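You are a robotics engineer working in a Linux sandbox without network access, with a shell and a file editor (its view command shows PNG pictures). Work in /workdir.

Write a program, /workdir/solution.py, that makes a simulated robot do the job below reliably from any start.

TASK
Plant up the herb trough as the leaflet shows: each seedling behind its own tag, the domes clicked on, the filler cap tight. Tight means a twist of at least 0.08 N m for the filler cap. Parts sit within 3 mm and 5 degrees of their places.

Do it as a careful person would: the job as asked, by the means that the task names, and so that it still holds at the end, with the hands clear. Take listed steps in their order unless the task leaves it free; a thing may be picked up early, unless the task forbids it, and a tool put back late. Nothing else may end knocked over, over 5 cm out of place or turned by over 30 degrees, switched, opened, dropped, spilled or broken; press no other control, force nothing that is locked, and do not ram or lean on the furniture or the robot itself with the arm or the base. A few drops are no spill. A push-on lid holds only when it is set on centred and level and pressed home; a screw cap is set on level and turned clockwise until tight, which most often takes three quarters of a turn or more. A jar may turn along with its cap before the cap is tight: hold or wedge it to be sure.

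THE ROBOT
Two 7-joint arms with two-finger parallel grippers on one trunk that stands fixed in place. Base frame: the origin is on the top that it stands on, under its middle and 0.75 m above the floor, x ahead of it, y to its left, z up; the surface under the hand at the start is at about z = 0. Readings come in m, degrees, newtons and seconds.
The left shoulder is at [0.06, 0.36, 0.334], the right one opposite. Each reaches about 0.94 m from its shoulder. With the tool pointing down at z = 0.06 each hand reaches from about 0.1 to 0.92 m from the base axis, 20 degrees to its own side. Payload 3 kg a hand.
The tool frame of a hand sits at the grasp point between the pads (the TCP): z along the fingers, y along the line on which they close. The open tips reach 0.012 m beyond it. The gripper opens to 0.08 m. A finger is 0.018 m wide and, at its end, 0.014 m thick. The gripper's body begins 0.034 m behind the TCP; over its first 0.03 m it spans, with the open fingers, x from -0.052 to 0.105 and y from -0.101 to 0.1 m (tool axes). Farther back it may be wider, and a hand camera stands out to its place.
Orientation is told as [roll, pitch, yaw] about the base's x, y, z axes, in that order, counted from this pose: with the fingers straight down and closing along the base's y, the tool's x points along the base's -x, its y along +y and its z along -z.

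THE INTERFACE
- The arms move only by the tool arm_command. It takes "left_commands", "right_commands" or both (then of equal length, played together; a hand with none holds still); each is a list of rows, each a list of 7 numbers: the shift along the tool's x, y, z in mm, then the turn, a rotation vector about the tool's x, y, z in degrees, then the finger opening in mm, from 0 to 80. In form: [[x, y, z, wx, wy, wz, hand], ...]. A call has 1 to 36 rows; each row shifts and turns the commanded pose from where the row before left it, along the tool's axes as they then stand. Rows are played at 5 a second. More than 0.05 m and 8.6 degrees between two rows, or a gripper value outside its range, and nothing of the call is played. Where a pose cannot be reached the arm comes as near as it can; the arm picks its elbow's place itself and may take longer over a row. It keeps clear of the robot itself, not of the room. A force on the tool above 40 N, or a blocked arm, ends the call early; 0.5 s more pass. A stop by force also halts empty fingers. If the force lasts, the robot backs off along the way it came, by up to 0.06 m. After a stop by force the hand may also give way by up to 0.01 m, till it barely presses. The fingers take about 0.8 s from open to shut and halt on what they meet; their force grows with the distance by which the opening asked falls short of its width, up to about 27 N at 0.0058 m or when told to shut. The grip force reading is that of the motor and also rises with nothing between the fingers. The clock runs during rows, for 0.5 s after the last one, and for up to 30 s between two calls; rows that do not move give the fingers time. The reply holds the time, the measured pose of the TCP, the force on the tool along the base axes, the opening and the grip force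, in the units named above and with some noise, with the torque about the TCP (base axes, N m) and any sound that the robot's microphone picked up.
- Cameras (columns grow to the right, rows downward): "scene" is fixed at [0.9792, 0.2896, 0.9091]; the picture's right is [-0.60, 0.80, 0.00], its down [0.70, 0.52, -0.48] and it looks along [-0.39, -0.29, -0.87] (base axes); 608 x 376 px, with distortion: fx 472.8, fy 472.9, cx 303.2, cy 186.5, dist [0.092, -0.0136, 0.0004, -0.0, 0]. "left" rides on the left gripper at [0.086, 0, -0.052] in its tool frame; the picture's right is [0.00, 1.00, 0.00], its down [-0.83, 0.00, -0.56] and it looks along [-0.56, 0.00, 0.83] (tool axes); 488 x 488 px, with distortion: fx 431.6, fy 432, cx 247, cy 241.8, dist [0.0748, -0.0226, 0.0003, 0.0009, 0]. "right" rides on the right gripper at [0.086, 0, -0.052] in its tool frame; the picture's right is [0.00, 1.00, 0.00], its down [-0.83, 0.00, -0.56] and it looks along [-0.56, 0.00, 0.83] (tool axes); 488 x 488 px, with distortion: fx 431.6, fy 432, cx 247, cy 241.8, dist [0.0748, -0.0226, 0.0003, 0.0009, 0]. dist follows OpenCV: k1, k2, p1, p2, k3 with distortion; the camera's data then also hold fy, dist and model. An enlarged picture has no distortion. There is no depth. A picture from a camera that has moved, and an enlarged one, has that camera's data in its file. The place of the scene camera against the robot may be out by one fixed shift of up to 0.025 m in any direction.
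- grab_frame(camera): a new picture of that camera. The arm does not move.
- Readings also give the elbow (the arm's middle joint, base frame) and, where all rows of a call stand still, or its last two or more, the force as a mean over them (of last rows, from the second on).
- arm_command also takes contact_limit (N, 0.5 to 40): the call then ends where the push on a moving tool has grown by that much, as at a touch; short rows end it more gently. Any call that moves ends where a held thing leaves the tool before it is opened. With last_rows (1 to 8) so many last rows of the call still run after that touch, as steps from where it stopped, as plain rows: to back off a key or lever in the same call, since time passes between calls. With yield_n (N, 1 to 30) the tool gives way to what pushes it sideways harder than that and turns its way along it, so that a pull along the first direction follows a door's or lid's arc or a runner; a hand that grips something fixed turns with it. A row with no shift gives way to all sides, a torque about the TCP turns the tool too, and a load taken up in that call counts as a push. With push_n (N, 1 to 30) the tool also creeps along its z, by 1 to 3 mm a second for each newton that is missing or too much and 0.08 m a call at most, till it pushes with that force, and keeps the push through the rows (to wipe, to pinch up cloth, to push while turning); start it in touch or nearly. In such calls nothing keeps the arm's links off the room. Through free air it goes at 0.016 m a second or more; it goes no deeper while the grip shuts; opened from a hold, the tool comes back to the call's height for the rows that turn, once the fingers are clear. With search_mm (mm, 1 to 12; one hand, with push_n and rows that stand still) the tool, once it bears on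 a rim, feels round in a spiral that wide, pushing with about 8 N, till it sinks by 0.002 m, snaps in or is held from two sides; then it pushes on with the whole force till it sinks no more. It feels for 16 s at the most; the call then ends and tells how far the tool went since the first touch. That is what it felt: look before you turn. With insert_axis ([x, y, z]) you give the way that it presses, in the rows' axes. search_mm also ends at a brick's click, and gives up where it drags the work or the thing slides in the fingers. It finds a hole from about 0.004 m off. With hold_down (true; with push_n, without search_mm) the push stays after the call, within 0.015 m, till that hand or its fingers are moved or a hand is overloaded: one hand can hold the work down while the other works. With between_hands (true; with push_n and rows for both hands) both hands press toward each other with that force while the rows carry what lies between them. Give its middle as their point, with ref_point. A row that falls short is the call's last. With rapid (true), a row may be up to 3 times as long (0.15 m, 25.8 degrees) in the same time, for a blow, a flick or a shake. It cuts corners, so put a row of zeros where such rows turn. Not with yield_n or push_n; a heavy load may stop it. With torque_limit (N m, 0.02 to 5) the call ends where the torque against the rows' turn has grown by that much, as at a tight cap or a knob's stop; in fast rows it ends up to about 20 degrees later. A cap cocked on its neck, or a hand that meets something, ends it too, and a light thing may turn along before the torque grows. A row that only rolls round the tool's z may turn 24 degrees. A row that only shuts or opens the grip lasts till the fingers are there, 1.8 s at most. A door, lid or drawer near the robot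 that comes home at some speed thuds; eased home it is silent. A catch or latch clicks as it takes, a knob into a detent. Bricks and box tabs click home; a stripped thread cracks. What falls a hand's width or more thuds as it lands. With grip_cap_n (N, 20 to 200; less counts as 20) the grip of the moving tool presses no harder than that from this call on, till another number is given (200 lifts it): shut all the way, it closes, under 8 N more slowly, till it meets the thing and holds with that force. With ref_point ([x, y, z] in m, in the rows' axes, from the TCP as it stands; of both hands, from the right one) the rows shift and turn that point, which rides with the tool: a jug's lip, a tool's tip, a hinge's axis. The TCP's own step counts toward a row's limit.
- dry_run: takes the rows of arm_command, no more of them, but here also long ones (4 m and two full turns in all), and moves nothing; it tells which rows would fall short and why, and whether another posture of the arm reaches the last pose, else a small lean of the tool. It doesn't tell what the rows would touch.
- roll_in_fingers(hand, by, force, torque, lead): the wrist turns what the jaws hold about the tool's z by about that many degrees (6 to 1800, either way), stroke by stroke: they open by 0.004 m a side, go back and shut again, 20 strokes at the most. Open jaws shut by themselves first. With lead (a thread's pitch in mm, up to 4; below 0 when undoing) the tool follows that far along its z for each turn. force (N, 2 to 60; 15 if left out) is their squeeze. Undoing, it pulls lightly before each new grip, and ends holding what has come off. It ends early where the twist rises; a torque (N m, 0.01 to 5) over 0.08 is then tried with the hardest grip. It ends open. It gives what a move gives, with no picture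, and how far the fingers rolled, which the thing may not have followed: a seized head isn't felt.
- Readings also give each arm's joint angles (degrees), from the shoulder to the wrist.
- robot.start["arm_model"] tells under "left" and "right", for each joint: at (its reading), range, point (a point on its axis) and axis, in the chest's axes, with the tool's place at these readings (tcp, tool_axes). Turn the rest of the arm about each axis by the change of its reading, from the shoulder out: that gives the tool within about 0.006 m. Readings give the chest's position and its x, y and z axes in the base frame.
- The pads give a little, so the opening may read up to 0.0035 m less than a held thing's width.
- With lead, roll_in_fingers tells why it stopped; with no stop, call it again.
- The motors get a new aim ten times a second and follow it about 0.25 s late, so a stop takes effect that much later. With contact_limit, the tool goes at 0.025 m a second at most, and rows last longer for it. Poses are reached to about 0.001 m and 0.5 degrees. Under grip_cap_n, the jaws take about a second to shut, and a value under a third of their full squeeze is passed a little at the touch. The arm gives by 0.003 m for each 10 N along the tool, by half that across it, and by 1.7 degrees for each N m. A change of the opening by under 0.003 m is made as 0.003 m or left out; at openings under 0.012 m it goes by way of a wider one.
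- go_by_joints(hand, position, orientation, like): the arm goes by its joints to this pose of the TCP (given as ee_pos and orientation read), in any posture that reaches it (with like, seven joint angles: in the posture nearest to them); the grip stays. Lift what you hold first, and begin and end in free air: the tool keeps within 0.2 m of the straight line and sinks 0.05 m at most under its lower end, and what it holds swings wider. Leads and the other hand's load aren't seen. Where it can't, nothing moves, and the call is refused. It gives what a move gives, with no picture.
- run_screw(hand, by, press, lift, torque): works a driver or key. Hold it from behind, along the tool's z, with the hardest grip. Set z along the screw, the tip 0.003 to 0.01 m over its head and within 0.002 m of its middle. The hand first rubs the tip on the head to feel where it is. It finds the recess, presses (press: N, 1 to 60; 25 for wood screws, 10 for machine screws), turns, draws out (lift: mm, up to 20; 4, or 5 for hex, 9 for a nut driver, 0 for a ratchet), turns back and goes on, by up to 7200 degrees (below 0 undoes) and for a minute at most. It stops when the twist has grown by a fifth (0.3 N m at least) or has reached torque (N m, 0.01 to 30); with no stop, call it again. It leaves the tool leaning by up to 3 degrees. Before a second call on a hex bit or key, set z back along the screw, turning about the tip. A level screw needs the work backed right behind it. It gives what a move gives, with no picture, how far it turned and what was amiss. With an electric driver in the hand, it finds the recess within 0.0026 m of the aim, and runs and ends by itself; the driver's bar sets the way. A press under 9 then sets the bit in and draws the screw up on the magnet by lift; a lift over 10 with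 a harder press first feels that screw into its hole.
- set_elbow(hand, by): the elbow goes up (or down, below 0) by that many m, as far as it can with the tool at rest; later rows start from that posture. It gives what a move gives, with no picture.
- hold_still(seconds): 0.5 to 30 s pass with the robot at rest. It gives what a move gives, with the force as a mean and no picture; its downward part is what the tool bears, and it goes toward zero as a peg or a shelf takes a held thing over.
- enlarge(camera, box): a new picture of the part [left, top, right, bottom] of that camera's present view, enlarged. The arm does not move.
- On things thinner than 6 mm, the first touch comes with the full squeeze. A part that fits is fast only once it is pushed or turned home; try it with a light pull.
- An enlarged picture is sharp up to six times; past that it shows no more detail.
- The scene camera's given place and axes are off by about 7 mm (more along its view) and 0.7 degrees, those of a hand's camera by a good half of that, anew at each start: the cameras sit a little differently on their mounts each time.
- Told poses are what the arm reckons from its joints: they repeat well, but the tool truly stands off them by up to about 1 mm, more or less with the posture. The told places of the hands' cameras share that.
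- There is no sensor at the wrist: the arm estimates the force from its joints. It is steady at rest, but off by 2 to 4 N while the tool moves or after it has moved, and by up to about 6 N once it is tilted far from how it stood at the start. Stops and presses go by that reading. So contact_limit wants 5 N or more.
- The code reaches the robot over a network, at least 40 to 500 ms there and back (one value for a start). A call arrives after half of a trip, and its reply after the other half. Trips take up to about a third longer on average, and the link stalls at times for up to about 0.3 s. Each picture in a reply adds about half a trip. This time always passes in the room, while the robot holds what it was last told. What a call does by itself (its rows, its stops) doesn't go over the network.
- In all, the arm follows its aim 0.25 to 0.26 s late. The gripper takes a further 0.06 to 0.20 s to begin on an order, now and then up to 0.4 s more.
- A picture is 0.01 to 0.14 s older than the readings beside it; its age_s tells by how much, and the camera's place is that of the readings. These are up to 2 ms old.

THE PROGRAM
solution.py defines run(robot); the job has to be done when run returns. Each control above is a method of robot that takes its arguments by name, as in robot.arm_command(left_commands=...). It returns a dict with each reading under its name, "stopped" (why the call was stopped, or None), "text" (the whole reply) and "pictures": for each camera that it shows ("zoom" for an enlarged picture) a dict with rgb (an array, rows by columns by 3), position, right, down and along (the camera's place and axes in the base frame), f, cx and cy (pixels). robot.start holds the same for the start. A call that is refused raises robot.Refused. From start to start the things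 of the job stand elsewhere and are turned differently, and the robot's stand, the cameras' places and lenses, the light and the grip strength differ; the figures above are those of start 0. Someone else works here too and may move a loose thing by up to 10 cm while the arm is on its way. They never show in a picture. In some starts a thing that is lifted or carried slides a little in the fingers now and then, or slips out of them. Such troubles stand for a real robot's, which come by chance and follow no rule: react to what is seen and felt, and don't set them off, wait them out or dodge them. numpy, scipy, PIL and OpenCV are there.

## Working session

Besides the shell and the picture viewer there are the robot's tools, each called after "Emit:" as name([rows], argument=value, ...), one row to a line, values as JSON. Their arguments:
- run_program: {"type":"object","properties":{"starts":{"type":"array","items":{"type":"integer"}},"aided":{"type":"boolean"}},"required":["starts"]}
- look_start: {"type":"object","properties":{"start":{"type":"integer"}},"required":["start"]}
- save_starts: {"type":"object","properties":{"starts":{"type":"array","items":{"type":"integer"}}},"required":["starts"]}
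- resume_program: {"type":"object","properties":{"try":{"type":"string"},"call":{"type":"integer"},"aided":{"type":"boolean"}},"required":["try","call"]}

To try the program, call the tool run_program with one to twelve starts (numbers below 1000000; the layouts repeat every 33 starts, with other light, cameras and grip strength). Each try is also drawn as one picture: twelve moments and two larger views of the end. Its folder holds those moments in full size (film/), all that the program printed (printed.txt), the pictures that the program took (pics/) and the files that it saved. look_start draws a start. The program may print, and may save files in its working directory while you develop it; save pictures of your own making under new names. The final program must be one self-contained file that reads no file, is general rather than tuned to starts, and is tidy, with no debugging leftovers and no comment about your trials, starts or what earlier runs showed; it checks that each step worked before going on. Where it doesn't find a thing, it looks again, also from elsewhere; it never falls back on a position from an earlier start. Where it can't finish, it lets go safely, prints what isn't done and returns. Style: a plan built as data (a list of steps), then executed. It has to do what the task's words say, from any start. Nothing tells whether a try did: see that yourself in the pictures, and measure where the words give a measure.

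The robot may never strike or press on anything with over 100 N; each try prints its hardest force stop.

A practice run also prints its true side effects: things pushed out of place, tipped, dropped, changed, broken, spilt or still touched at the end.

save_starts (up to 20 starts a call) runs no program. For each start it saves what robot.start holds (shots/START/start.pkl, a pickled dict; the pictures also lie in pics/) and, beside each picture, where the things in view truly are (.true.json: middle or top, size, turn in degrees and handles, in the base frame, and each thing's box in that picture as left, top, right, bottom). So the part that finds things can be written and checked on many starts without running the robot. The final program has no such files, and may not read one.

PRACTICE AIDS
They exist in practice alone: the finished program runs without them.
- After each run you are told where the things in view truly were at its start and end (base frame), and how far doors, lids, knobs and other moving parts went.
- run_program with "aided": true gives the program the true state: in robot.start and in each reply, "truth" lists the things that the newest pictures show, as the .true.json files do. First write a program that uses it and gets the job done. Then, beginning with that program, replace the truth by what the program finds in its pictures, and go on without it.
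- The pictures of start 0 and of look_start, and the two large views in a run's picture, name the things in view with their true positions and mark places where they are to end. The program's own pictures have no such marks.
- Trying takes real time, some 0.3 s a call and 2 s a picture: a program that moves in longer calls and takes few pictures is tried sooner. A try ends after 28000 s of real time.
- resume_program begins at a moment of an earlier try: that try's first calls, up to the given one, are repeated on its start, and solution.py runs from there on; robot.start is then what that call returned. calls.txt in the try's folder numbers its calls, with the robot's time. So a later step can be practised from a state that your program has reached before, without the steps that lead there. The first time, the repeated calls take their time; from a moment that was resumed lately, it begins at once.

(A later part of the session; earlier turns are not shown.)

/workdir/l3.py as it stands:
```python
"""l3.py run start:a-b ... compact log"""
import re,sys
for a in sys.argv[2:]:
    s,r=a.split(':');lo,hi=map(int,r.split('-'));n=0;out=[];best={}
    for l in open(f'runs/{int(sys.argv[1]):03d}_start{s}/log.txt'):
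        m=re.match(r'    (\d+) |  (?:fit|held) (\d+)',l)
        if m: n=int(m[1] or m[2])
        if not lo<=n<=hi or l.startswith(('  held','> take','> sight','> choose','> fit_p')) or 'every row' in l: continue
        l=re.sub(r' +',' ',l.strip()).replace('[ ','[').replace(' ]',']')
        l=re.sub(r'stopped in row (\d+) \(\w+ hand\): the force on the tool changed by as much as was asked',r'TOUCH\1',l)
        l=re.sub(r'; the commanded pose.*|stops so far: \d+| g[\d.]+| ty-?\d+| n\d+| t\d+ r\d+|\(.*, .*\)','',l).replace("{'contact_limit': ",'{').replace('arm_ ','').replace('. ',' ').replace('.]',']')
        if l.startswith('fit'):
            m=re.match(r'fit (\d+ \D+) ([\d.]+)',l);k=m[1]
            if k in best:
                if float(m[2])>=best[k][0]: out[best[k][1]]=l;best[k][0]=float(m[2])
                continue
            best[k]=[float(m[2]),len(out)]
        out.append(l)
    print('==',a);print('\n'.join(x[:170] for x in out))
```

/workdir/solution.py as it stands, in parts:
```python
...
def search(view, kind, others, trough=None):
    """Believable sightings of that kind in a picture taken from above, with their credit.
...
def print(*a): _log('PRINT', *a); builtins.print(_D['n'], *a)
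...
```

Emit:
run_program(starts=[109487,22166], aided=true)

```text
start 109487: the program ran to its end; ended at 275 s after 99 calls; force stops 0; side effects: none; picture: runs/074_start109487/film.png
truly, at the start (base frame, m): herb trough middle [0.525, -0.067, 0.031], turned 88.0 degrees; pot deck middle [0.5, -0.483, 0.025], turned 21.0 degrees; wick pot middle [0.636, -0.346, 0.032], turned 93.0 degrees; basil seedling middle [0.562, 0.261, 0.036], turned 81.0 degrees; basil tag middle [0.655, 0.332, 0.025], turned 81.0 degrees; wick pot middle [0.546, -0.35, 0.032], turned 93.0 degrees; chive seedling middle [0.56, 0.338, 0.038], turned -21.0 degrees; chive tag middle [0.627, 0.164, 0.025], turned 81.0 degrees; wick pot middle [0.438, -0.299, 0.032], turned 58.0 degrees; red kale seedling middle [0.548, 0.177, 0.035], turned 81.0 degrees; red kale tag middle [0.641, 0.248, 0.025], turned 81.0 degrees; filler cap middle [0.526, -0.271, 0.013], turned -57.0 degrees; clear dome middle [0.455, 0.193, 0.047], turned 81.0 degrees; clear dome middle [0.468, 0.277, 0.047], turned 81.0 degrees; clear dome middle [0.482, 0.361, 0.047], turned 81.0 degrees; folded shorts middle [0.543, 0.648, 0.024], turned 91.0 degrees
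truly, at the end (base frame, m): herb trough middle [0.524, -0.067, 0.031], turned 88.0 degrees; pot deck middle [0.525, -0.066, 0.067], turned 89.0 degrees; wick pot middle [0.636, -0.346, 0.032], turned 93.0 degrees; basil seedling middle [0.562, 0.261, 0.036], turned 81.0 degrees; basil tag middle [0.655, 0.332, 0.025], turned 81.0 degrees; wick pot middle [0.546, -0.35, 0.032], turned 93.0 degrees; chive seedling middle [0.56, 0.338, 0.038], turned -21.0 degrees; chive tag middle [0.627, 0.164, 0.025], turned 81.0 degrees; wick pot middle [0.438, -0.299, 0.032], turned 58.0 degrees; red kale seedling middle [0.548, 0.177, 0.035], turned 81.0 degrees; red kale tag middle [0.641, 0.248, 0.025], turned 81.0 degrees; filler cap middle [0.52, 0.042, 0.069], turned -59.0 degrees; clear dome middle [0.455, 0.193, 0.047], turned 81.0 degrees; clear dome middle [0.468, 0.277, 0.047], turned 81.0 degrees; clear dome middle [0.482, 0.361, 0.047], turned 81.0 degrees; parts tray middle [0.552, 0.263, 0.012], turned 81.0 degrees
62 filler cap: the filler cap is not where it was
CRASH SystemError: dev stop

start 22166: the program ran to its end; ended at 812 s after 397 calls; force stops 0; side effects: none; picture: runs/074_start22166/film.png
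truly, at the start (base frame, m): herb trough middle [0.503, -0.065, 0.031], turned 97.0 degrees; pot deck middle [0.466, -0.524, 0.022], turned 25.0 degrees; wick pot middle [0.699, -0.204, 0.027], turned -81.0 degrees; basil seedling middle [0.554, 0.248, 0.036], turned 85.0 degrees; basil tag middle [0.641, 0.326, 0.025], turned 85.0 degrees; wick pot middle [0.483, -0.341, 0.032], turned 87.0 degrees; chive seedling middle [0.574, 0.343, 0.038], turned -173.0 degrees; chive tag middle [0.626, 0.157, 0.025], turned 85.0 degrees; wick pot middle [0.565, -0.316, 0.032], turned -168.0 degrees; red kale seedling middle [0.547, 0.164, 0.035], turned 85.0 degrees; red kale tag middle [0.634, 0.241, 0.025], turned 85.0 degrees; filler cap middle [0.487, -0.272, 0.013], turned 87.0 degrees; clear dome middle [0.452, 0.172, 0.047], turned 85.0 degrees; clear dome middle [0.459, 0.257, 0.047], turned 85.0 degrees; clear dome middle [0.467, 0.341, 0.047], turned 85.0 degrees; parts tray middle [0.544, 0.249, 0.012], turned 85.0 degrees
truly, at the end (base frame, m): herb trough middle [0.503, -0.065, 0.031], turned 97.0 degrees; pot deck middle [0.504, -0.065, 0.067], turned 97.0 degrees; wick pot middle [0.508, -0.155, 0.048], turned -63.0 degrees; basil seedling middle [0.508, -0.155, 0.079], turned 24.0 degrees; basil tag middle [0.553, -0.15, 0.07], turned 97.0 degrees; wick pot middle [0.489, -0.016, 0.048], turned 157.0 degrees; chive seedling middle [0.498, -0.085, 0.081], turned -107.0 degrees; chive tag middle [0.545, -0.081, 0.07], turned 98.0 degrees; wick pot middle [0.498, -0.086, 0.048], turned -146.0 degrees; red kale seedling middle [0.49, -0.016, 0.078], turned 164.0 degrees; red kale tag middle [0.536, -0.011, 0.07], turned 97.0 degrees; filler cap middle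 [0.483, 0.041, 0.069], turned -110.0 degrees; clear dome middle [0.508, -0.155, 0.105], turned 143.0 degrees; clear dome middle [0.498, -0.086, 0.105], turned 13.0 degrees; clear dome middle [0.489, -0.016, 0.105], turned -6.0 degrees; orange walking shorts middle [0.313, 0.624, 0.028], its own corners (two of the hem, then the upper outer ends) [[0.278, 0.651, 0.001], [0.278, 0.556, 0.001], [0.263, 0.544, 0.044], [0.252, 0.672, 0.011]], the middle of its top edge [0.297, 0.542, 0.051], 22% lying open
397 All done.
```

```bash
cd /workdir && cp final_071.py solution.py; python l3.py 74 109487:52-99; echo; python - <<'E'
import re
for l in open('runs/074_start22166/log.txt'):
    m=re.search(r' F \[([^\]]*)\]',l)
    if m:
        f=[float(x) for x in m[1].split()]
        if sum(x*x for x in f)**.5>17: print(re.sub(' +',' ',l.strip())[:200])
    if l.startswith('STEP'): print(l.strip())
E
```

```text
== 109487:52-99
52 l 33 [554 -33.6 199.7] [-0.3 0.1 -132.2] F [-1.3 2.1 0.5] w80.2 j14
fit 53 deck 0.99 0.89 [523.3 -71 54] y88.2 l[0.3 -0.2] d [0 -0 0] ERR [-1.8 -5.1 -6] tt0
54 l 22 [513.5 -49.4 312.2] [-0.1 19.6 -57.4] F [0.4 1 -0.9] w80.2 j6
fit 55 deck 0.98 1.00 [526.9 -66.7 52.8] y88.3 l[0.3 0.5] d [0 -0 0] ERR [2 -0.8 -7.2] tt0
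trims []
56 l 25 [401.1 557.6 360.3] [0.1 0 -0.1] F [-0.3 1.3 0.4] w80.2 j-30
57 r 16 [566.5 -263.2 225.6] [0.1 34.4 10.6] F [0.7 -2.5 3.1] w80.2 j4
> inspect filler cap
> pick right filler cap at5.5 lean0
61 r 21 [526.7 -271.4 81.8] [-0.1 -0.3 63.5] F [-0.6 0 1] w39.1 j9
fit 62 filler cap 0.10 1.00 [528.3 -275.9 6.7] y63.2 l[0.2 0.1] d [0.2 -0.2 -0] ERR [-79.7 6.1 1.7] tt0
PRINT filler cap: the filler cap is not where it was
> recover
63 r 3 [526.2 -271.5 131.2] [-0.1 -0.3 63.5] F [-0.8 1.2 2.8] w39.1 j11
64 r 16 [560 -43 248.7] [0 34.2 32.3] F [-1.4 -3.8 1.3] w80.2 j14
fit 65 deck 0.99 1.00 [525.2 -66.4 60.5] y88.6 l[0.1 0.1] d [0.5 0.1 0.5] ERR [0.2 -0.4 0.5] tt0
SAVE c65
66 r 11 [566.1 -263.7 227.3] [-0.1 34.5 10.4] F [-0.7 -1.2 2.3] w80.2 j5
scene filler cap [612.7 -284.4 2.7] y-123.1 l[-10.4 -16.6]
68 r 7 [654.6 -278.6 227.6] [-0.1 34.2 7.9] F [-2.1 -1.2 4.1] w80.2 j3
> inspect filler cap
70 r 8 [648.3 -265.2 173.1] [0.2 35.1 23.2] F [-2.5 -1.8 2.2] w80.2 j5
72 r 25 [613.3 -326 143.9] [0.4 0.4 97.9] F [-0.2 0.1 0.5] w80.2 j17
74 r 33 [581.4 -248.2 143.9] [0.1 0 -51.9] F [0.6 -0.9 4.3] w80.2 j-1
76 r 22 [589 -290.8 258.2] [0 19.8 22.7] F [-1.4 -2.2 1] w80.2 j4
fit 71 filler cap 0.94 1.00 [608 -281.8 4.3] y-134.6 l[4.5 0.6] d [-1.8 -0.7 -3.3] ERR [0.1 -0.4 -0.7] tt0
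> pick right filler cap at5.5 lean0
80 r 30 [608.8 -287.2 76.7] [-1.1 3.8 -88.4] F [0.3 -0.2 1.5] w38.8 j-6
fit 81 filler cap 0.99 1.00 [608 -282.4 3.9] y-85.6 l[0.1 0.3] d [0 -0.6 -1.1] ERR [0 -0.4 -1.1] tt0
82 r 2 [607.6 -282 76.8] [0.3 -0.1 -88.7] F [0.3 -1.6 3.3] w38.8 j-9
83 r 8 {8} [607.5 -282.1 45.2] [-0.2 0 -89.1] F [-1.2 -0.8 2.3] w38.8 j-8
fit 84 filler cap 0.99 1.00 [608 -282.9 3.9] y-91.0 l[0.1 0.3] d [-0 0 0] ERR [-0 -0.9 -1.1] tt0
85 r 7 {8} [606.9 -283.1 21.3] [-0.2 0 -89] F [0 0.3 2] w38.8 j-7
86 r 3 [606.9 -283 21.2] [-0.3 -0.4 -89] F [-0.6 -0.1 2.8] w29.3 j-8
87 r 6 {30} [607.3 -283.2 43.4] [-0.4 -0.4 -89] F [2.2 -1.1 0.1] w29.3 j-9
88 r 3 [607.5 -282.8 66.9] [-0.7 -0.3 -89] F [-0.1 0.6 0.6] w29.3 j-10
fit 89 filler cap 0.95 0.38 [607.2 -282.9 49.6] y-89.0 l[-0.3 1] d [-0.3 -0.1 -0.3] ERR [0.3 -0.9 -1.4] tt0
> set_in right filler cap
90 r 36 [520.1 38.9 112.8] [0.4 0.1 86.8] F [0.8 -2.2 0.3] w29.3 j25
91 r 4 [518.7 42 112.9] [0.3 0.1 88.4] F [-0.1 -2.8 0.5] w29.3 j25
fit 92 filler cap 0.89 0.38 [518.6 41.8 95.7] y88.4 l[-0.2 -0.1] d [-0.1 -0.1 0.1] ERR [-0.4 0.9 -1.3] tt1
fit 92 deck 1.00 0.24 [525.7 -66.4 60.5] y88.6 l[0.1 0.1] d [0.6 -0.1 -0] ERR [0.7 -0.4 0.5] tt0
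93 r 3 [521.2 42 92.1] [0.7 -0.5 88.4] F [-0.8 -1.3 3.4] w29.3 j24
fit 94 filler cap 1.00 0.37 [521.1 41.8 75.1] y88.4 l[0.4 0.3] d [-0.1 -0.1 0.1] ERR [0.1 0.7 -0.9] tt1
fit 94 deck 0.99 0.19 [525.7 -66.4 60.6] y88.6 l[0.1 0.1] d [-0 0.1 0.1] ERR [0.7 -0.4 0.6] tt0
95 r 13 {6} [520.3 42.3 82.8] [0.5 0 88.4] F [0.1 -0.3 2.3] w29.3 j23
96 roll r 0 {'hand': 'right', 'by': 900, 'torque': 0.14, 'lead': 3} [520.1 42.1 78.4] [0 0.8 -30.2] F [-1.7 -0.1 1.2] w45.2 j-6 fingers rolled: 491.0 | strokes: 5 | stopp
97 r 3 [520.1 42.1 78.4] [0 0.8 -30.2] F [-1.7 -0.4 1.2] w45.2 j-6
98 r 4 [520.2 42.1 138.8] [0 0.8 -30.2] F [-1.8 0.8 0.1] w45.2 j-7
> check_seated right filler cap filler cap
fit 99 deck 1.00 0.41 [525.9 -66 60.6] y88.9 l[0.1 0.1] d [0.2 0.4 0] ERR [0.9 -0 0.6] tt0
fit 99 filler cap 0.96 1.00 [519.9 42.3 60.5] y89.0 l[0.9 1.2] d [-0.1 0.2 -1.4] ERR [0.1 0.2 -0.5] tt0
STEP 2 pot call 99
Traceback (most recent call last):
File "solution.py", line 2102, in run
try: _resume
~~~~^^^^^^^^^^^^^^^
File "solution.py", line 1979, in run
left_over = list
File "solution.py", line 2087, in _carry2
if i > _D.get
^^^^^^^^^^^^^^^^^^^^^^^^^^^^^
SystemError: dev stop


STEP 0 deck call 22 t64 r71
STEP 1 filler cap call 55 t141 r141
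STEP 2 pot call 94 t266 r276
STEP 3 pot call 116 t300 r314
STEP 4 pot call 138 t336 r354
STEP 5 basil seedling call 160 t372 r394
STEP 6 chive seedling call 187 t417 r442
STEP 7 red kale seedling call 214 t466 r493
STEP 8 basil tag call 240 t509 r543
STEP 9 chive tag call 265 t563 r609
STEP 10 red kale tag call 294 t620 r679
STEP 11 dome call 321 t675 r749
342 arm_ l 8 {'push_n': 20, 'yield_n': 2} [ 507.5 -155.8 150. ] [ -0.2 -0.3 -52.4] F [ 0. -1. 20.3] w13.0 g26.9 j27 heard: snap
STEP 12 dome call 346 t724 r807
367 arm_ l 8 {'push_n': 20, 'yield_n': 2} [499.6 -87.7 149.5] [ 0.4 -0.2 -82.6] F [ 0. 0.6 19.3] w13.0 g27.2 j8 heard: snap
STEP 13 dome call 371 t764 r868
391 arm_ l 8 {'push_n': 20, 'yield_n': 2} [490.8 -17.3 150.1] [ 0.7 0. -82.7] F [ 0.6 0.9 19.2] w13.0 g27.1 j6 heard: snap
```

```bash
cd /workdir && grep -n "CAP" src/b_shapes.py src/c_vision.py; sed -n '/^class Outline/,/^def fit_afresh/p' src/c_vision.py; cat t_lib.py
```

```text
src/b_shapes.py:103:CAP = Shape([Solid(lathe((14.6, 0), (14.6, 16)), BLUE)])
src/b_shapes.py:158:    Kind("leaflet", LEAFLET, "paper", 0), Kind("filler cap", CAP, "blue", 12, 15),
src/c_vision.py:295:    height, top_is_near = 2 * CAP.middle[2], carry(inv(pose), view.eye)[2] > 0
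class Outline:
    """Points along the edges that a shape at some pose should show in a view."""

    def __init__(self, view, shape, pose, others):
        self.view, self.scale = view, view.scale(carry(pose, shape.middle))
        loops = list(shape.marks)
        for solid in shape.solids:
            if solid.tint is not None:
                pixels = view.project(carry(pose, solid.points)).astype(np.float32)
                rim = cv2.convexHull(pixels, returnPoints=False).ravel()
                loops.append(Loop(solid.points[rim], solid.tint, owner=solid))
        spacing = np.clip(shape.radius * self.scale / 22, 2.0, 7.0)
        parts = [self.along(shape, pose, spacing / (3 if loop.tint is MINT else 1), loop)
                 for loop in loops]
        points, normals, tints, doubts = (np.concatenate(column) for column in zip(*parts))
        shown = view.shows(carry(pose, points), others)
        self.seen = float(shown.sum() / max(len(shown), 1))
        self.points, self.normals, self.tints = points[shown], normals[shown], tints[shown]
        self.doubts = doubts[shown]
        self.pixels = view.project(carry(pose, self.points))
        self.found, self.contrast = self.pixels, np.zeros(len(self.points))

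    def along(self, shape, pose, spacing, loop):
        """Points on a loop, with outward normals, tints and the width of wall seen beside them."""
        def project(points):
            return self.view.project(carry(pose, points))

        pixels = project(loop.points)
        sides = np.roll(pixels, -1, axis=0) - pixels
        edges = np.roll(loop.points, -1, axis=0) - loop.points
        lengths = np.minimum(norm(sides, axis=1), 2 * self.scale * norm(edges, axis=1)) + 1e-6
        stations = np.interp(np.arange(spacing / 2, lengths.sum(), spacing),
                             np.r_[0, lengths.cumsum()], np.arange(len(pixels) + 1))
        index = stations.astype(int)
        points = loop.points[index] + (stations - index)[:, None] * edges[index]
        ahead = project(points + 1e-3 * edges[index]) - project(points)
        sense = np.sign(np.sum(pixels[:, 0] * sides[:, 1] - pixels[:, 1] * sides[:, 0]))
        normals = sense * ahead[:, ::-1] * (1, -1) / (norm(ahead, axis=1, keepdims=True) + 1e-12)
        wall = project(points - (0, 0, loop.wall)) - project(points)
        doubts = np.sum(wall * normals, axis=1).clip(0, None) / self.scale
        if loop.tint is GLASS:
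            doubts += 0.4
        eye, free = carry(inv(pose), self.view.eye), np.ones(len(points), bool)
        for solid in shape.solids:
            if solid is not loop.owner:
                entry = solid.entry(eye, points, -0.2)
                free &= np.isinf(entry) if solid.tint is loop.tint else entry > 0
        return points[free], normals[free], np.tile(loop.tint, (free.sum(), 1, 1)), doubts[free]

    def slide(self, reach):
        """Matches the outline as a whole, at its best shift within that many mm."""
        if len(self.points) < 8:
            return 0.0
        blur = int(np.ceil(reach * self.scale / 9))
        steps = np.arange(-9, 10) * reach * self.scale / 9
        shifts = np.array([s for s in itertools.product(steps, steps) if norm(s) <= steps[-1]])
        drops = 0
        for slope, normal in zip(self.view.slope(blur), self.normals.T):
            values = sampled(slope, self.pixels[:, None] + shifts)
            drops = drops - values @ (self.tints * normal[:, None, None]).swapaxes(1, 2)
        merits = np.tanh(2 * np.maximum(drops[..., 0], drops[..., 1])).clip(-0.3, None).mean(axis=0)
        self.found = self.pixels + shifts[merits.argmax()]
        self.contrast = np.ones(len(self.points))
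        return float(merits.max())

    def snap(self, reach):
        """Matches each point to the best edge within that many mm across the outline."""
        reach = max(2.0, reach * self.scale)
        across = np.arange(-2 * int(reach + 4), 2 * int(reach + 4) + 1) / 2
        grid = self.pixels[:, None] + across[:, None] * self.normals[:, None]
        sideways = (self.normals[:, ::-1] * (1, -1))[:, None]
        colours = sum(sampled(self.view.rgb, grid + k * sideways) for k in (-1, 0, 1))
        slopes = gaussian_filter1d(colours, 2, axis=1, order=1) / colours.mean(1, keepdims=True)
        drops = (-7 * slopes @ self.tints.swapaxes(1, 2)).max(axis=2)
        before, here, after = drops[:, :-2], drops[:, 1:-1], drops[:, 2:]
        across = across[1:-1]
        peaks = (here > before) & (here >= after) & (here > 0) & (abs(across) <= reach)
        merits = peaks * np.tanh(2 * here) * np.exp(-(across / reach) ** 2)
        best = np.arange(len(here)), merits.argmax(axis=1)
        bend = np.minimum(before - 2 * here + after, -1e-6)
        offsets = np.where(peaks, across + (before - after) / bend / 4, 0)[best]
        self.found = self.pixels + offsets[:, None] * self.normals
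        self.contrast = (peaks * here)[best]

    def misses(self, pose, camera=None):
        """How far each point lies from its match, in mm."""
        pixels = self.view.project(carry(pose, self.points), camera)
        return np.sum((pixels - self.found) * self.normals, axis=1) / self.scale

    def weights(self, misses, reach):
        """Weak and stray matches count less, and one outline counts like a dozen measurements."""
        trust = np.clip(self.contrast / 0.4, 0, 1) ** 2
        trust = trust / (1 + (misses / max(reach / 3, 0.6 / self.scale)) ** 2)
        noise = 0.1 + 0.15 / self.scale + self.doubts / 2
        return np.sqrt(trust * 12 / max(len(trust), 60)) / noise

    def agreement(self, pose, camera=None):
        """The share of the outline that lies on a clear edge, with all its sides counted alike."""
        close = abs(self.misses(pose, camera)) < 0.4 + 0.7 / self.scale + self.doubts
        sides = np.round(np.arctan2(*self.normals.T) * 4 / np.pi).astype(int) % 8
        shares = 1 / (np.bincount(sides)[sides] + len(sides) / 10)
        return float(np.average(close * np.clip(self.contrast / 0.2 - 0.6, 0, 1), weights=shares))


def leeway(position, angle, axes=np.eye(4), pivot=(0, 0, 0)):
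    """Weighs a pose's change: how far its pivot may be off along and about each of the axes."""
    sigmas = np.r_[np.broadcast_to(position, 3), np.broadcast_to(angle, 3)]
    lever = np.eye(6)
    lever[:3, 3:] = np.radians(np.cross(np.eye(3), pivot)).T
    return np.kron(np.eye(2), axes[:3, :3].T) @ lever / sigmas[:, None]


def descend(outlines, misses, reach, prior, start, rounds):
    """Robust Gauss-Newton steps on misses(outline, x), with x drawn toward zero by the prior."""
    x = np.array(start, float)
    for _ in range(rounds):
        rows, values = [prior], [prior @ x]
        for outline in outlines:
            now = misses(outline, x)
            rates = [(misses(outline, x + 0.01 * axis) - now) / 0.01 for axis in np.eye(len(x))]
            weights = outline.weights(now, reach)
            rows.append((rates * weights).T)
            values.append(now * weights)
        x -= np.linalg.lstsq(np.vstack(rows), np.concatenate(values), rcond=None)[0]
    return x


@dataclass
class Sighting:
    shape: Shape
    pose: np.ndarray
    outline: Outline
    score: float = 0.0


def score_of(sighting):
    return sighting.score


def fit(view, shape, guess, prior, others=(), reach=0.0, more_views=()):
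    """The pose near the guess at which the shape's edges lie best on those in the pictures."""
    def misses(outline, step):
        return outline.misses(nudged(guess, step))

    x, pose = np.zeros(6), guess
    stages = [(Outline.slide, reach, 9 * reach)] if reach else []
    stages += [(Outline.snap, mm, mm) for mm in (3.0, 2.0, 1.2, 0.8)]
    for match, within, tolerance in stages:
        outlines = [Outline(each, shape, pose, others) for each in (view, *more_views)]
        shown = [outline for outline in outlines if len(outline.points) >= 8]
        if not shown:
            return Sighting(shape, guess, outlines[0])
        for outline in shown:
            match(outline, within)
        x = descend(shown, misses, tolerance, prior, x, 3)
        pose = nudged(guess, x)
    score = np.average([outline.agreement(pose) for outline in shown],
                       weights=[outline.seen for outline in shown])
    return Sighting(shape, pose, shown[0], float(score))


def fit_afresh(view, shape, guess, prior, others, reach):
import pickle,time,types
exec(''.join(open('src/'+f).read() for f in ('a_head.py','b_shapes.py','c_vision.py')))
from mont import mont
np.set_printoptions(precision=2,suppress=True,linewidth=170)
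def L(s,r='011'): return pickle.load(open(f'runs/{r}_start{s}/log.pkl','rb'))
SS=(0,2,5,9,13,21,22,28)
def fingers(pose,width,m):
    out=[]
    for s in(-1,1):
        y=width/2
        pts=np.vstack([box((-9-m,9+m),(y-m,y+14+m),(12+m,)),box((-12-m,12+m),(y-m,y+25+m),(-22,-34))])*(1,s,1)
        out.append(Solid(carry(pose,pts)))
    return out
def view_of(e,trim=None): return View(e['pic'],np.eye(4) if trim is None else trim,fingers(e['pose'],e['width'],8 if trim is None else 1.5))
def shape_of(n):
    if 'leaflet' in n: return None
    for k,s in (('trough',TROUGH),('deck',DECK),('cap',CAP),('wick',POT),('seedling',SEEDLING),('dome',DOME)):
        if k in n: return s
    if 'tag' in n: return KINDS[n].standing
def true_pose(t):
    s=shape_of(t['name']);c=np.array(t['centre'])*1000
    return shift(*c)@turn(z=t['yaw'])@shift(*-s.middle)
def draw(im,sg,k=1):
    o=sg.outline
    if not len(o.points): return
    uv=o.view.project(carry(sg.pose,o.points));ok=(abs(o.misses(sg.pose))<.4+.7/o.scale)&(o.contrast>.2)
    for a,g in zip(uv,ok): cv2.circle(im,tuple(int(round(((x+.5)*k-.5)*8)) for x in a),7,(0,255,0) if g else (255,0,0),-1,cv2.LINE_AA,3)
import json
from mont import load
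def start_entries(s):
    st=load(s);out=[]
    for side in('left','right'):
        r,p,y=st[side+'_orientation'];pose=shift(*(1000*np.array(st[side+'_ee_pos'])))@turn(z=y)@turn(y=p)@turn(x=r)@DOWN
        out.append(dict(tag='start',side=side,pic=st['pictures'][side],pose=pose,width=80,truth=json.load(open(f'shots/{s}/pics/000_{side}.true.json'))['things']))
    return out

def kind_of(n):
    if 'leaflet' in n: return 'leaflet'
    return {'herb trough':'trough','pot deck':'deck','wick pot':'pot','clear dome':'dome'}.get(n,n)
from tab import T
def crop(sg,r=None,k=320,label=''):
    v=sg.outline.view;c=carry(sg.pose,sg.shape.middle);u=v.project(c[None])[0];h=(r or sg.shape.radius*1.25)*v.scale(c);z=k/2/h
    M=np.array([[z,0,k/2-u[0]*z],[0,z,k/2-u[1]*z]])
    im=cv2.warpAffine(v.picture['rgb'],M,(k,k),flags=cv2.INTER_CUBIC);o=sg.outline
    if len(o.points):
        uv=v.project(carry(sg.pose,o.points));ok=(abs(o.misses(sg.pose))<.4+.7/o.scale+o.doubts)
        for a,g,c in zip(uv,ok,o.contrast): cv2.circle(im,tuple(int(round(x*8)) for x in M@np.r_[a,1]),8,((0,255,0) if c>.25 else (0,128,255)) if g and c>.1 else (255,0,0),-1,cv2.LINE_AA,3)
    cv2.putText(im,f'{label} {sg.score:.2f} {o.seen:.2f}',(3,14),0,.45,(255,255,0),1);return im
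import glob
def R(run,s):
    f=open(glob.glob(f'runs/{int(run):03d}_start{s}/log.pkl')[0],'rb');pics={};fits=[]
    while True:
        try: e=pickle.load(f)
        except Exception: break
        if e['what']=='pic': pics[e['n']]=e
        else: fits.append(e)
    return pics,fits
def SH(n): return KNOB if n=='knob' else PINCHED if n in('?','pinched') else RACK if n=='rack' else KINDS[n[:-1]].standing if n.endswith('+') else KINDS[n].shape
def V(e):
    p=dict(e['pic']);p['rgb']=cv2.imdecode(p['rgb'],1)
    return View(p,np.eye(4) if e['trim'] is None else e['trim'],fingers(e['pose'],e['width'],7 if e['trim'] is None else .7))
def OT(f): return [Thing(None,SH(n),p) for n,p in f['others']]
def refit(pics,f): return fit(V(pics[f['n']]),SH(f['shape']),f['guess'],f['prior'],OT(f),f['reach'])
def climb(mk,par,cases,steps=(.4,.2,.2,.1)):
    def val(p):
        sh=mk(**p);tot=0
        for v,g,pr,o in cases:
            s=fit(v,sh,g,pr,o);m=s.outline.misses(s.pose)
            tot+=np.mean(np.clip(s.outline.contrast/.3,0,1)*np.exp(-(m/(.3+s.outline.doubts/2))**2))
        return tot/len(cases)
    best=val(par);print(best)
    for st in steps:
        for k in par:
            for d in(st,-st):
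                moved=False
                while True:
                    q={**par,k:round(par[k]+d,2)};b=val(q)
                    if b<=best+5e-4: break
                    par,best,moved=q,b,True
                if moved: break
        print(round(best,3),par)
    return mk(**par)
exec(open('src/d_arm.py').read()+open('src/e_job.py').read())
def held_test(run,s,quiet=False):
    pics,fits=R(run,s);seen=set();out=[];arm=None
    for f in fits:
        if f['ctx']=='sight_load' and f['n'] not in seen:
            seen.add(f['n']);e=pics[f['n']];nm=[t for t in e['things'] if t[3]=='held'][0][0]
            if arm is None or arm.load is None or arm.load.kind.name!=nm or f['n']-last>6 or e['side']!=pics[last]['side']: arm=types.SimpleNamespace(grasp=inv(e['pose'])@f['guess'],load=Thing(KINDS[nm],KINDS[nm].shape))
            arm.pose=e['pose'];arm.width=e['width'];last=f['n'];v=V(e);arm.load.pose=arm.pose@arm.grasp
            try: Job.sight_load(types.SimpleNamespace(scene=Scene()),arm,v)
            except Trouble as t: out.append((f['n'],nm,None,0,None));continue
            c=carry(arm.load.pose,arm.load.shape.middle);q=[t for t in e['truth'] if kind_of(t['name'])==nm]
            err=min([c-np.array(t['centre'])*1000 for t in q],key=norm) if q else np.zeros(3)
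            sg=fit(v,PINCHED if arm.load.shape is SEEDLING else arm.load.shape,arm.load.pose,leeway(.01,.01))
            out.append((f['n'],nm,err,sg.score,sg))
    return out
import io
def _statics():
    d = {'k' + n: k for n, k in KINDS.items()}
    d.update({'s' + n: k.shape for n, k in KINDS.items()}); d.update({'t' + n: k.standing for n, k in KINDS.items() if k.standing}); d['rack'] = RACK
    return d
class _Up(pickle.Unpickler):
    def persistent_load(s, n): return _statics()[n]
def job_at(run,s,i,n=None):
    st=_Up(open(f'runs/{int(run):03d}_start{s}/state{i}.pkl','rb')).load()
    robot=types.SimpleNamespace(start=st['start'],Refused=KeyboardInterrupt,dry_run=lambda **k:{'text':''})
    job=Job(robot);job.call_on=lambda a:a
    while len(job.scene.things)<len(st['things']): job.scene.things.append(Thing(None,None))
    for t,v in zip(job.scene.things,st['things']): vars(t).update(v)
    vars(job.scene).update(st['scene']); job.scene.sites = dict(zip(job.scene.things, job.scene.sites))
    for k,v in st['arms'].items(): vars(job.arms[{'left':0,'right':1}.get(k,k)]).update(v)
    if n:
        e=R(run,s)[0];e=e[min(k for k in e if k>=n)]
        for t,v in zip(job.scene.things,e['things']): t.shape,t.pose,t.state=SH(v[1]),v[2],v[3]
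    return job
```

```bash
cd /workdir && cat > solution.py <<'E'
import numpy as np
from scipy.spatial.transform import Rotation
def run(robot):
    s=robot.start
    r=robot.hold_still(seconds=0.5)
    t=robot.grab_frame(camera='right')['truth']
    p=np.array(r['right_ee_pos'])*1000;o=r['right_orientation']
    R=Rotation.from_euler('xyz',o,degrees=True).as_matrix()@np.diag([-1,1,-1])
    print(p,o,r['right_grip_width'],r['right_contact_force'],s['stopped'])
    for x in t:
        if 'cap' in x['name'] or 'deck' in x['name']: print(x['name'],x['centre'],x['yaw'],x['tilt'],(R.T@(np.array(x['centre'])*1000-p)).round(1))
E
awk '{printf "%s:%s:%s ", $1,$2,substr($4,1,4)}' runs/072_start22166/calls.txt | cut -c1-900; echo; awk '$1>=335{printf "%s:%.1f:%s ", $1,$2-p,substr($4,1,1)} {p=$2}' runs/072_start22166/calls.txt;  python l3.py 74 22166:36-55
```

```text
1:2.8:arm_ 2:6.4:arm_ 3:6.5:grab 4:9.5:arm_ 5:9.6:grab 6:12.2:arm_ 7:12.3:grab 8:15.4:arm_ 9:20.0:arm_ 10:20.1:grab 11:21.7:go_b 12:24.5:arm_ 13:24.5:grab 14:56.0:arm_ 15:59.2:arm_ 16:59.3:grab 17:63.0:arm_ 18:63.0:grab 19:66.3:arm_ 20:66.4:grab 21:69.0:arm_ 22:69.2:grab 23:79.8:arm_ 24:79.9:grab 25:83.9:arm_ 26:84.0:grab 27:90.8:arm_ 28:90.9:grab 29:98.5:arm_ 30:98.6:grab 31:104.0:arm_ 32:104.0:grab 33:109.3:arm_ 34:109.4:grab 35:112.2:dry_ 36:112.3:dry_ 37:113.8:go_b 38:121.2:arm_ 39:121.3:grab 40:124.2:arm_ 41:124.3:grab 42:127.0:arm_ 43:128.6:arm_ 44:130.4:arm_ 45:131.7:arm_ 46:131.8:grab 47:138.6:arm_ 48:138.7:grab 49:139.9:arm_ 50:140.0:grab 51:141.1:arm_ 52:143.3:arm_ 53:144.3:arm_ 54:145.5:arm_ 55:147.2:arm_ 56:147.3:grab 57:152.7:arm_ 58:154.1:go_b 59:159.9:arm_ 60:160.0:grab 61:162.0:go_b 62:167.2:arm_ 63:167.3:grab 64:174.9:arm_ 65:175.0:grab 66:180.4:arm_ 67:180.5:grab 68:186

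335:2.1:a 336:1.5:a 337:1.8:a 338:1.2:a 339:0.1:g 340:5.5:a 341:0.1:g 342:1.1:a 343:0.1:g 344:3.1:a 345:4.1:a 346:2.1:a 347:1.0:a 348:1.8:a 349:1.4:a 350:0.1:g 351:7.9:a 352:0.0:g 353:0.8:d 354:0.1:d 355:7.2:a 356:0.1:g 357:2.2:a 358:0.1:g 359:2.2:a 360:1.4:a 361:1.8:a 362:1.2:a 363:0.1:g 364:5.8:a 365:0.0:g 366:1.4:a 367:0.1:g 368:3.0:a 369:4.4:a 370:2.2:a 371:1.0:a 372:1.3:a 373:1.4:a 374:0.1:g 375:7.1:a 376:0.1:g 377:0.5:d 378:0.0:d 379:3.4:a 380:0.1:g 381:2.2:a 382:0.1:g 383:2.0:a 384:1.6:a 385:1.8:a 386:1.1:a 387:0.1:g 388:5.3:a 389:0.1:g 390:1.4:a 391:0.1:g 392:1.4:a 393:0.1:g 394:3.1:a 395:3.8:a 396:2.2:a 397:1.0:a 398:1.6:a 399:1.3:a 400:0.1:g 401:5.7:a 402:1.4:a == 22166:36-55
> pick right deck at3 lean0
37 go_b r 0 {'hand': 'right', 'position': [0.5384655952490955, -0.04305375133616883, 0.2942821621878125], 'orientation': [0.3044232684575922, 33.8331819161095, 33.6540908
38 r 30 [477.9 -517.1 86.3] [2.8 4.9 -64.8] F [-0.7 -1.2 1.3] w30.2 j-20
fit 39 deck 1.00 0.50 [466 -522.6 15] y25.0 l[5.9 -0.3] d [-0 0 0] ERR [-0.1 0.7 0] tt6
40 r 8 {8} [475.8 -513.3 55.7] [3 5.4 -64.7] F [-1.5 -1.5 2.7] w30.2 j-16
fit 41 deck 1.00 0.37 [466 -522.7 15.2] y25.1 l[5.9 -0.3] d [-0 0 0] ERR [-0 0.6 0.2] tt6
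42 r 7 {8} [475.8 -510.4 31.8] [3 5.4 -64.8] F [-2.3 -1.5 1.6] w30.2 j-14
43 r 3 [475.9 -510.6 31.8] [2.9 5.4 -64.8] F [-2.2 -1.7 1.6] w4.7 j-14
44 r 6 {30} [476.9 -510.5 53.7] [3 5.4 -64.7] F [-1.9 -1.8 -2.1] w4.7 j-17
45 r 3 [476.1 -510.8 76.2] [3 5.4 -64.8] F [-1.6 -1.7 -1.1] w4.7 j-20
fit 46 deck 0.74 0.25 [466.2 -522.6 59.2] y25.2 l[6.2 -0.3] d [0.4 0.3 -0.1] ERR [0.2 0.6 0.1] tt6
> set_in right deck
47 r 28 [493.6 -51.3 107.6] [0.2 -0.2 7] F [-0.6 -1.2 -0.2] w4.7 j1
fit 48 deck 1.00 0.25 [503.5 -65 92.6] y97.1 l[0.2 -0.1] d [-0.1 0.1 0.1] ERR [-0.6 -0.1 0.6] tt0
49 r 3 [492.5 -51.9 85.8] [0.2 -0.2 7] F [-1 -2 0.4] w4.7 j1
fit 50 deck 1.00 0.25 [501.9 -65.3 70.4] y97.1 l[0.2 -0.1] d [-0 0 0] ERR [-1.1 0.7 0.4] tt0
51 r 1 {7} [492.4 -51.5 82.8] [0.2 -0.2 7] F [-1.4 -2.1 0.4] w4.7 j1
52 r 9 {6} [492.6 -51.6 75.6] [0.1 0 7] F [-2.4 -0.8 4.2] w4.7 j1
53 r 3 [492.5 -51.7 73.4] [0.1 0 7] F [-2.7 -0.7 1.7] w23.8 j1
54 r 6 [492.3 -52.2 203.4] [0.1 0 7] F [-1.4 -3.3 1.2] w23.8 j2
> check_seated right deck deck
fit 55 deck 0.99 0.77 [502.5 -65 60.2] y97.0 l[-0 0.2] d [0.1 -0 -0.1] ERR [-0.4 -0 0.2] tt0
STEP 1 filler cap call 55
SAVE c55
> calibrate left
```

Emit:
resume_program(try="073_start109487", call=89, aided=true)

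```text
start 109487: the program ran to its end; ended at 210 s after 2 calls; force stops 0; side effects: herb cap is still touched; picture: runs/075_start109487/film.png
truly, at the start (base frame, m): herb trough middle [0.525, -0.067, 0.031], turned 88.0 degrees; pot deck middle [0.5, -0.483, 0.025], turned 21.0 degrees; wick pot middle [0.636, -0.346, 0.032], turned 93.0 degrees; basil seedling middle [0.562, 0.261, 0.036], turned 81.0 degrees; basil tag middle [0.655, 0.332, 0.025], turned 81.0 degrees; wick pot middle [0.546, -0.35, 0.032], turned 93.0 degrees; chive seedling middle [0.56, 0.338, 0.038], turned -21.0 degrees; chive tag middle [0.627, 0.164, 0.025], turned 81.0 degrees; wick pot middle [0.438, -0.299, 0.032], turned 58.0 degrees; red kale seedling middle [0.548, 0.177, 0.035], turned 81.0 degrees; red kale tag middle [0.641, 0.248, 0.025], turned 81.0 degrees; filler cap middle [0.526, -0.271, 0.013], turned -57.0 degrees; clear dome middle [0.455, 0.193, 0.047], turned 81.0 degrees; clear dome middle [0.468, 0.277, 0.047], turned 81.0 degrees; clear dome middle [0.482, 0.361, 0.047], turned 81.0 degrees; folded shorts middle [0.543, 0.648, 0.024], turned 91.0 degrees
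truly, at the end (base frame, m): herb trough middle [0.525, -0.067, 0.031], turned 88.0 degrees; pot deck middle [0.525, -0.067, 0.067], turned 88.0 degrees; wick pot middle [0.636, -0.346, 0.032], turned 93.0 degrees; basil seedling middle [0.562, 0.261, 0.036], turned 81.0 degrees; basil tag middle [0.655, 0.332, 0.025], turned 81.0 degrees; wick pot middle [0.546, -0.35, 0.032], turned 93.0 degrees; chive seedling middle [0.56, 0.338, 0.038], turned -21.0 degrees; chive tag middle [0.627, 0.164, 0.025], turned 81.0 degrees; wick pot middle [0.438, -0.299, 0.032], turned 58.0 degrees; red kale seedling middle [0.548, 0.177, 0.035], turned 81.0 degrees; red kale tag middle [0.641, 0.248, 0.025], turned 81.0 degrees; filler cap middle [0.521, 0.047, 0.079], turned -56.0 degrees; clear dome middle [0.455, 0.193, 0.047], turned 81.0 degrees; clear dome middle [0.468, 0.277, 0.047], turned 81.0 degrees; clear dome middle [0.482, 0.361, 0.047], turned 81.0 degrees; parts tray middle [0.552, 0.263, 0.012], turned 81.0 degrees
[520.3  40.5  94. ] [-1.1, 0.5, 88.2] 0.0289 [-0.5, -0.1, 8.7] None
pot deck [0.525, -0.067, 0.067] 88.0 0 [107.1  -7.5  28.1]
filler cap [0.521, 0.047, 0.079] -56.0 2 [-6.6 -0.2 14.9]
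```

```bash
cd /workdir && cat > solution.py <<'E'
def run(robot):
    s=robot.start
    print(s['stopped'],[l for l in s['text'].split('\n') if 'stop' in l or 'force' in l or 'ee_pos' in l or 'width' in l])
E
for r in 072 074; do awk '$1>=68 && $1<335{printf "%s%.1f%s ", ($1%10==0?"["$1"]":""),$2-p,(substr($4,1,1)=="a"?"":substr($4,1,2))} {p=$2}' runs/${r}_start22166/calls.txt | sed 's/0\.[0-9]gr/g/g'; echo; echo; done
```

```text
6.0 1.4go [70]4.4 g 1.3dr 0.1dr 7.0 g 2.6 g 2.2 1.4 [80]1.8 1.2 g 5.1 g 1.2 g 1.2 g 3.7 [90]47.0ro 1.2 1.4 g 5.5 g 1.5dr 0.1dr 3.6 g [100]2.4 g 2.1 1.5 1.8 1.2 g 3.9 g 1.5 [110]g 3.5 2.6 1.3 1.4 g 5.7 g 1.7dr 0.1dr [120]4.4 g 2.4 g 2.0 1.6 1.7 1.2 g 4.3 [130]g 1.3 g 3.5 2.6 1.8 1.4 g 5.8 g [140]1.6dr 0.1dr 3.2 g 2.6 g 2.2 1.4 1.9 1.2 [150]g 5.4 g 1.6 g 3.5 2.5 1.3 1.4 g [160]5.6 1.5go 4.0 g 1.4dr 0.1dr 4.2 g 2.6 g [170]2.0 1.0 1.3 1.2 1.0 1.2 1.8 1.2 g 6.1 [180]g 1.2 g 3.4 1.4 1.5 g 1.6go 5.6 g [190]1.3dr 0.1dr 8.2 1.4 g 2.5 g 2.1 1.2 1.3 [200]1.3 1.2 1.2 1.8 1.1 g 6.1 g 1.2 g [210]3.4 1.4 1.3 g 5.7 g 2.0dr 0.1dr 8.2 1.0 [220]g 2.4 g 2.1 1.0 1.4 1.3 1.7 1.3 1.2 [230]1.2 1.7 1.2 g 4.9 g 1.3 g 3.3 1.3 [240]1.4 g 6.4 g 0.8dr 0.1dr 6.8 g 2.4 g [250]2.2 1.4 1.7 1.2 g 6.6 g 1.4 g 3.6 [260]3.7 1.3 1.4 6.6 4.7 g 4.4 5.4 g 0.8dr [270]0.1dr 6.2 g 1.2 2.0 g 2.1 1.6 1.8 1.2 [280]g 4.0 g 1.5 g 1.2 g 1.2 g 3.6 [290]3.4 1.8 1.4 1.0 6.2 4.6 g 4.8 5.0 g [300]0.7dr 0.0dr 6.4 g 2.3 g 2.1 1.5 1.7 1.2 [310]g 4.4 g 1.2 g 1.1 g 3.6 3.4 1.4 [320]1.4 5.6 5.0 g 5.2 5.2 g 1.8dr 0.1dr 1.5go [330]6.6 g 1.2 2.0 g 

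1.5go 4.4 [70]g 1.3dr 0.0dr 6.8 g 2.6 g 2.2 1.3 1.8 [80]1.2 g 5.1 g 1.5 g 1.2 g 1.2 g [90]3.6 46.1ro 1.2 1.4 g 5.7 g 1.7dr 0.1dr 3.7 [100]g 2.4 g 2.0 1.6 1.8 1.2 g 3.9 g [110]1.5 g 3.3 2.4 1.4 1.4 g 5.7 g 1.8dr [120]0.1dr 4.4 g 2.4 g 2.2 1.4 1.8 1.1 g [130]4.3 g 1.6 g 3.5 2.5 1.4 1.4 g 5.9 [140]g 1.7dr 0.1dr 3.0 g 2.4 g 2.0 1.6 1.8 [150]1.2 g 5.3 g 1.5 g 3.5 2.4 1.4 1.4 [160]g 5.7 1.5go 4.0 g 1.5dr 0.1dr 5.2 g 2.5 [170]g 2.0 1.0 1.3 1.2 1.0 1.3 1.7 1.2 g [180]6.1 g 1.2 g 3.3 1.3 1.4 g 1.6go 8.0 [190]g 1.5dr 0.1dr 8.4 1.1 g 2.3 g 2.0 1.0 [200]1.5 1.3 1.2 1.2 1.8 1.2 g 6.1 g 1.4 [210]g 3.4 1.4 1.4 g 5.9 g 1.7dr 0.1dr 8.2 [220]1.0 g 2.3 g 2.0 1.0 1.3 1.2 1.4 1.2 [230]1.8 1.2 g 4.9 g 1.4 g 3.5 1.3 1.4 [240]g 6.4 g 1.0dr 0.0dr 6.8 g 1.2 2.0 g [250]2.2 1.4 1.8 1.1 g 6.6 g 1.6 g 3.7 [260]3.3 1.4 1.3 6.7 4.4 g 4.5 1.4go 5.4 g [270]0.9dr 0.1dr 6.6 g 1.2 2.0 g 2.2 1.4 1.7 [280]1.2 g 4.2 g 1.4 g 1.2 g 3.6 3.5 [290]1.3 1.4 6.3 4.6 g 4.8 5.2 g 0.8dr 0.0dr [300]1.5go 6.4 g 1.2 2.0 g 2.3 1.4 1.8 1.2 [310]g 4.3 g 1.5 g 4.3 2.9 1.4 1.4 5.6 [320]5.0 g 5.3 5.0 g 1.5dr 0.1dr 6.6 g 2.2 [330]g 2.0 1.7 1.7 1.2 
```

Emit:
resume_program(try="072_start22166", call=291)

```text
start 22166: the program ran to its end; ended at 612 s after 0 calls; force stops 1, the hardest at 40 N; side effects: none; picture: runs/076_start22166/film.png
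truly, at the start (base frame, m): herb trough middle [0.503, -0.065, 0.031], turned 97.0 degrees; pot deck middle [0.466, -0.524, 0.022], turned 25.0 degrees; wick pot middle [0.699, -0.204, 0.027], turned -81.0 degrees; basil seedling middle [0.554, 0.248, 0.036], turned 85.0 degrees; basil tag middle [0.641, 0.326, 0.025], turned 85.0 degrees; wick pot middle [0.483, -0.341, 0.032], turned 87.0 degrees; chive seedling middle [0.574, 0.343, 0.038], turned -173.0 degrees; chive tag middle [0.626, 0.157, 0.025], turned 85.0 degrees; wick pot middle [0.565, -0.316, 0.032], turned -168.0 degrees; red kale seedling middle [0.547, 0.164, 0.035], turned 85.0 degrees; red kale tag middle [0.634, 0.241, 0.025], turned 85.0 degrees; filler cap middle [0.487, -0.272, 0.013], turned 87.0 degrees; clear dome middle [0.452, 0.172, 0.047], turned 85.0 degrees; clear dome middle [0.459, 0.257, 0.047], turned 85.0 degrees; clear dome middle [0.467, 0.341, 0.047], turned 85.0 degrees; parts tray middle [0.544, 0.249, 0.012], turned 85.0 degrees
truly, at the end (base frame, m): herb trough middle [0.504, -0.065, 0.031], turned 97.0 degrees; pot deck middle [0.505, -0.066, 0.067], turned 97.0 degrees; wick pot middle [0.508, -0.155, 0.048], turned -56.0 degrees; basil seedling middle [0.509, -0.155, 0.079], turned 59.0 degrees; basil tag middle [0.554, -0.151, 0.07], turned 97.0 degrees; chive seedling middle [0.499, -0.086, 0.081], turned -110.0 degrees; red kale tag middle [0.633, 0.241, 0.025], turned 85.0 degrees; filler cap middle [0.484, 0.041, 0.069], turned -119.0 degrees; clear dome middle [0.452, 0.172, 0.047], turned 85.0 degrees; clear dome middle [0.459, 0.257, 0.047], turned 85.0 degrees; clear dome middle [0.466, 0.341, 0.047], turned 85.0 degrees; herb trough leaflet middle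 [0.223, -0.056, 0.133], turned 86.0 degrees; parts tray middle [0.481, -0.377, 0.007], turned 87.0 degrees; parts tray middle [0.544, 0.249, 0.012], turned 85.0 degrees
None ['left_ee_pos: [0.5453, -0.0832, 0.0865]', 'left_contact_force: [0.9, -2.0, -0.7]', 'left_mean force: [0.85, -2.03, -0.57]', 'left_grip_width: 0.0122', 'left_grip_force: 0.1', 'right_ee_pos: [0.3994, -0.5579, 0.3611]', 'right_contact_force: [-0.9, -0.1, 0.1]', 'right_mean force: [-0.87, -0.08, 0.06]', 'right_grip_width: 0.0799', 'right_grip_force: 0.0', 'stops so far: 1, the hardest at 40 N']
```

Emit:
resume_program(try="072_start22166", call=290)

```text
start 22166: the program ran to its end; ended at 610 s after 0 calls; force stops 1, the hardest at 40 N; side effects: herb tag1 is still touched; picture: runs/077_start22166/film.png
truly, at the start (base frame, m): herb trough middle [0.503, -0.065, 0.031], turned 97.0 degrees; pot deck middle [0.466, -0.524, 0.022], turned 25.0 degrees; wick pot middle [0.699, -0.204, 0.027], turned -81.0 degrees; basil seedling middle [0.554, 0.248, 0.036], turned 85.0 degrees; basil tag middle [0.641, 0.326, 0.025], turned 85.0 degrees; wick pot middle [0.483, -0.341, 0.032], turned 87.0 degrees; chive seedling middle [0.574, 0.343, 0.038], turned -173.0 degrees; chive tag middle [0.626, 0.157, 0.025], turned 85.0 degrees; wick pot middle [0.565, -0.316, 0.032], turned -168.0 degrees; red kale seedling middle [0.547, 0.164, 0.035], turned 85.0 degrees; red kale tag middle [0.634, 0.241, 0.025], turned 85.0 degrees; filler cap middle [0.487, -0.272, 0.013], turned 87.0 degrees; clear dome middle [0.452, 0.172, 0.047], turned 85.0 degrees; clear dome middle [0.459, 0.257, 0.047], turned 85.0 degrees; clear dome middle [0.467, 0.341, 0.047], turned 85.0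 degrees; parts tray middle [0.544, 0.249, 0.012], turned 85.0 degrees
truly, at the end (base frame, m): herb trough middle [0.504, -0.065, 0.031], turned 97.0 degrees; pot deck middle [0.505, -0.066, 0.067], turned 97.0 degrees; wick pot middle [0.508, -0.155, 0.048], turned -56.0 degrees; basil seedling middle [0.509, -0.155, 0.079], turned 59.0 degrees; basil tag middle [0.554, -0.151, 0.07], turned 97.0 degrees; chive seedling middle [0.499, -0.086, 0.081], turned -110.0 degrees; red kale tag middle [0.633, 0.241, 0.025], turned 85.0 degrees; filler cap middle [0.484, 0.041, 0.069], turned -119.0 degrees; clear dome middle [0.452, 0.172, 0.047], turned 85.0 degrees; clear dome middle [0.459, 0.257, 0.047], turned 85.0 degrees; clear dome middle [0.466, 0.341, 0.047], turned 85.0 degrees; herb trough leaflet middle [0.223, -0.056, 0.133], turned 86.0 degrees; parts tray middle [0.481, -0.377, 0.007], turned 87.0 degrees; parts tray middle [0.544, 0.249, 0.012], turned 85.0 degrees
None ['left_ee_pos: [0.5454, -0.0834, 0.0865]', 'left_contact_force: [-0.6, -1.1, 10.3]', 'left_grip_width: 0.0025', 'left_grip_force: 27.2', 'right_ee_pos: [0.3994, -0.5579, 0.3612]', 'right_contact_force: [-0.9, 0.0, 0.0]', 'right_grip_width: 0.0799', 'right_grip_force: 0.0', 'stops so far: 1, the hardest at 40 N']
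```

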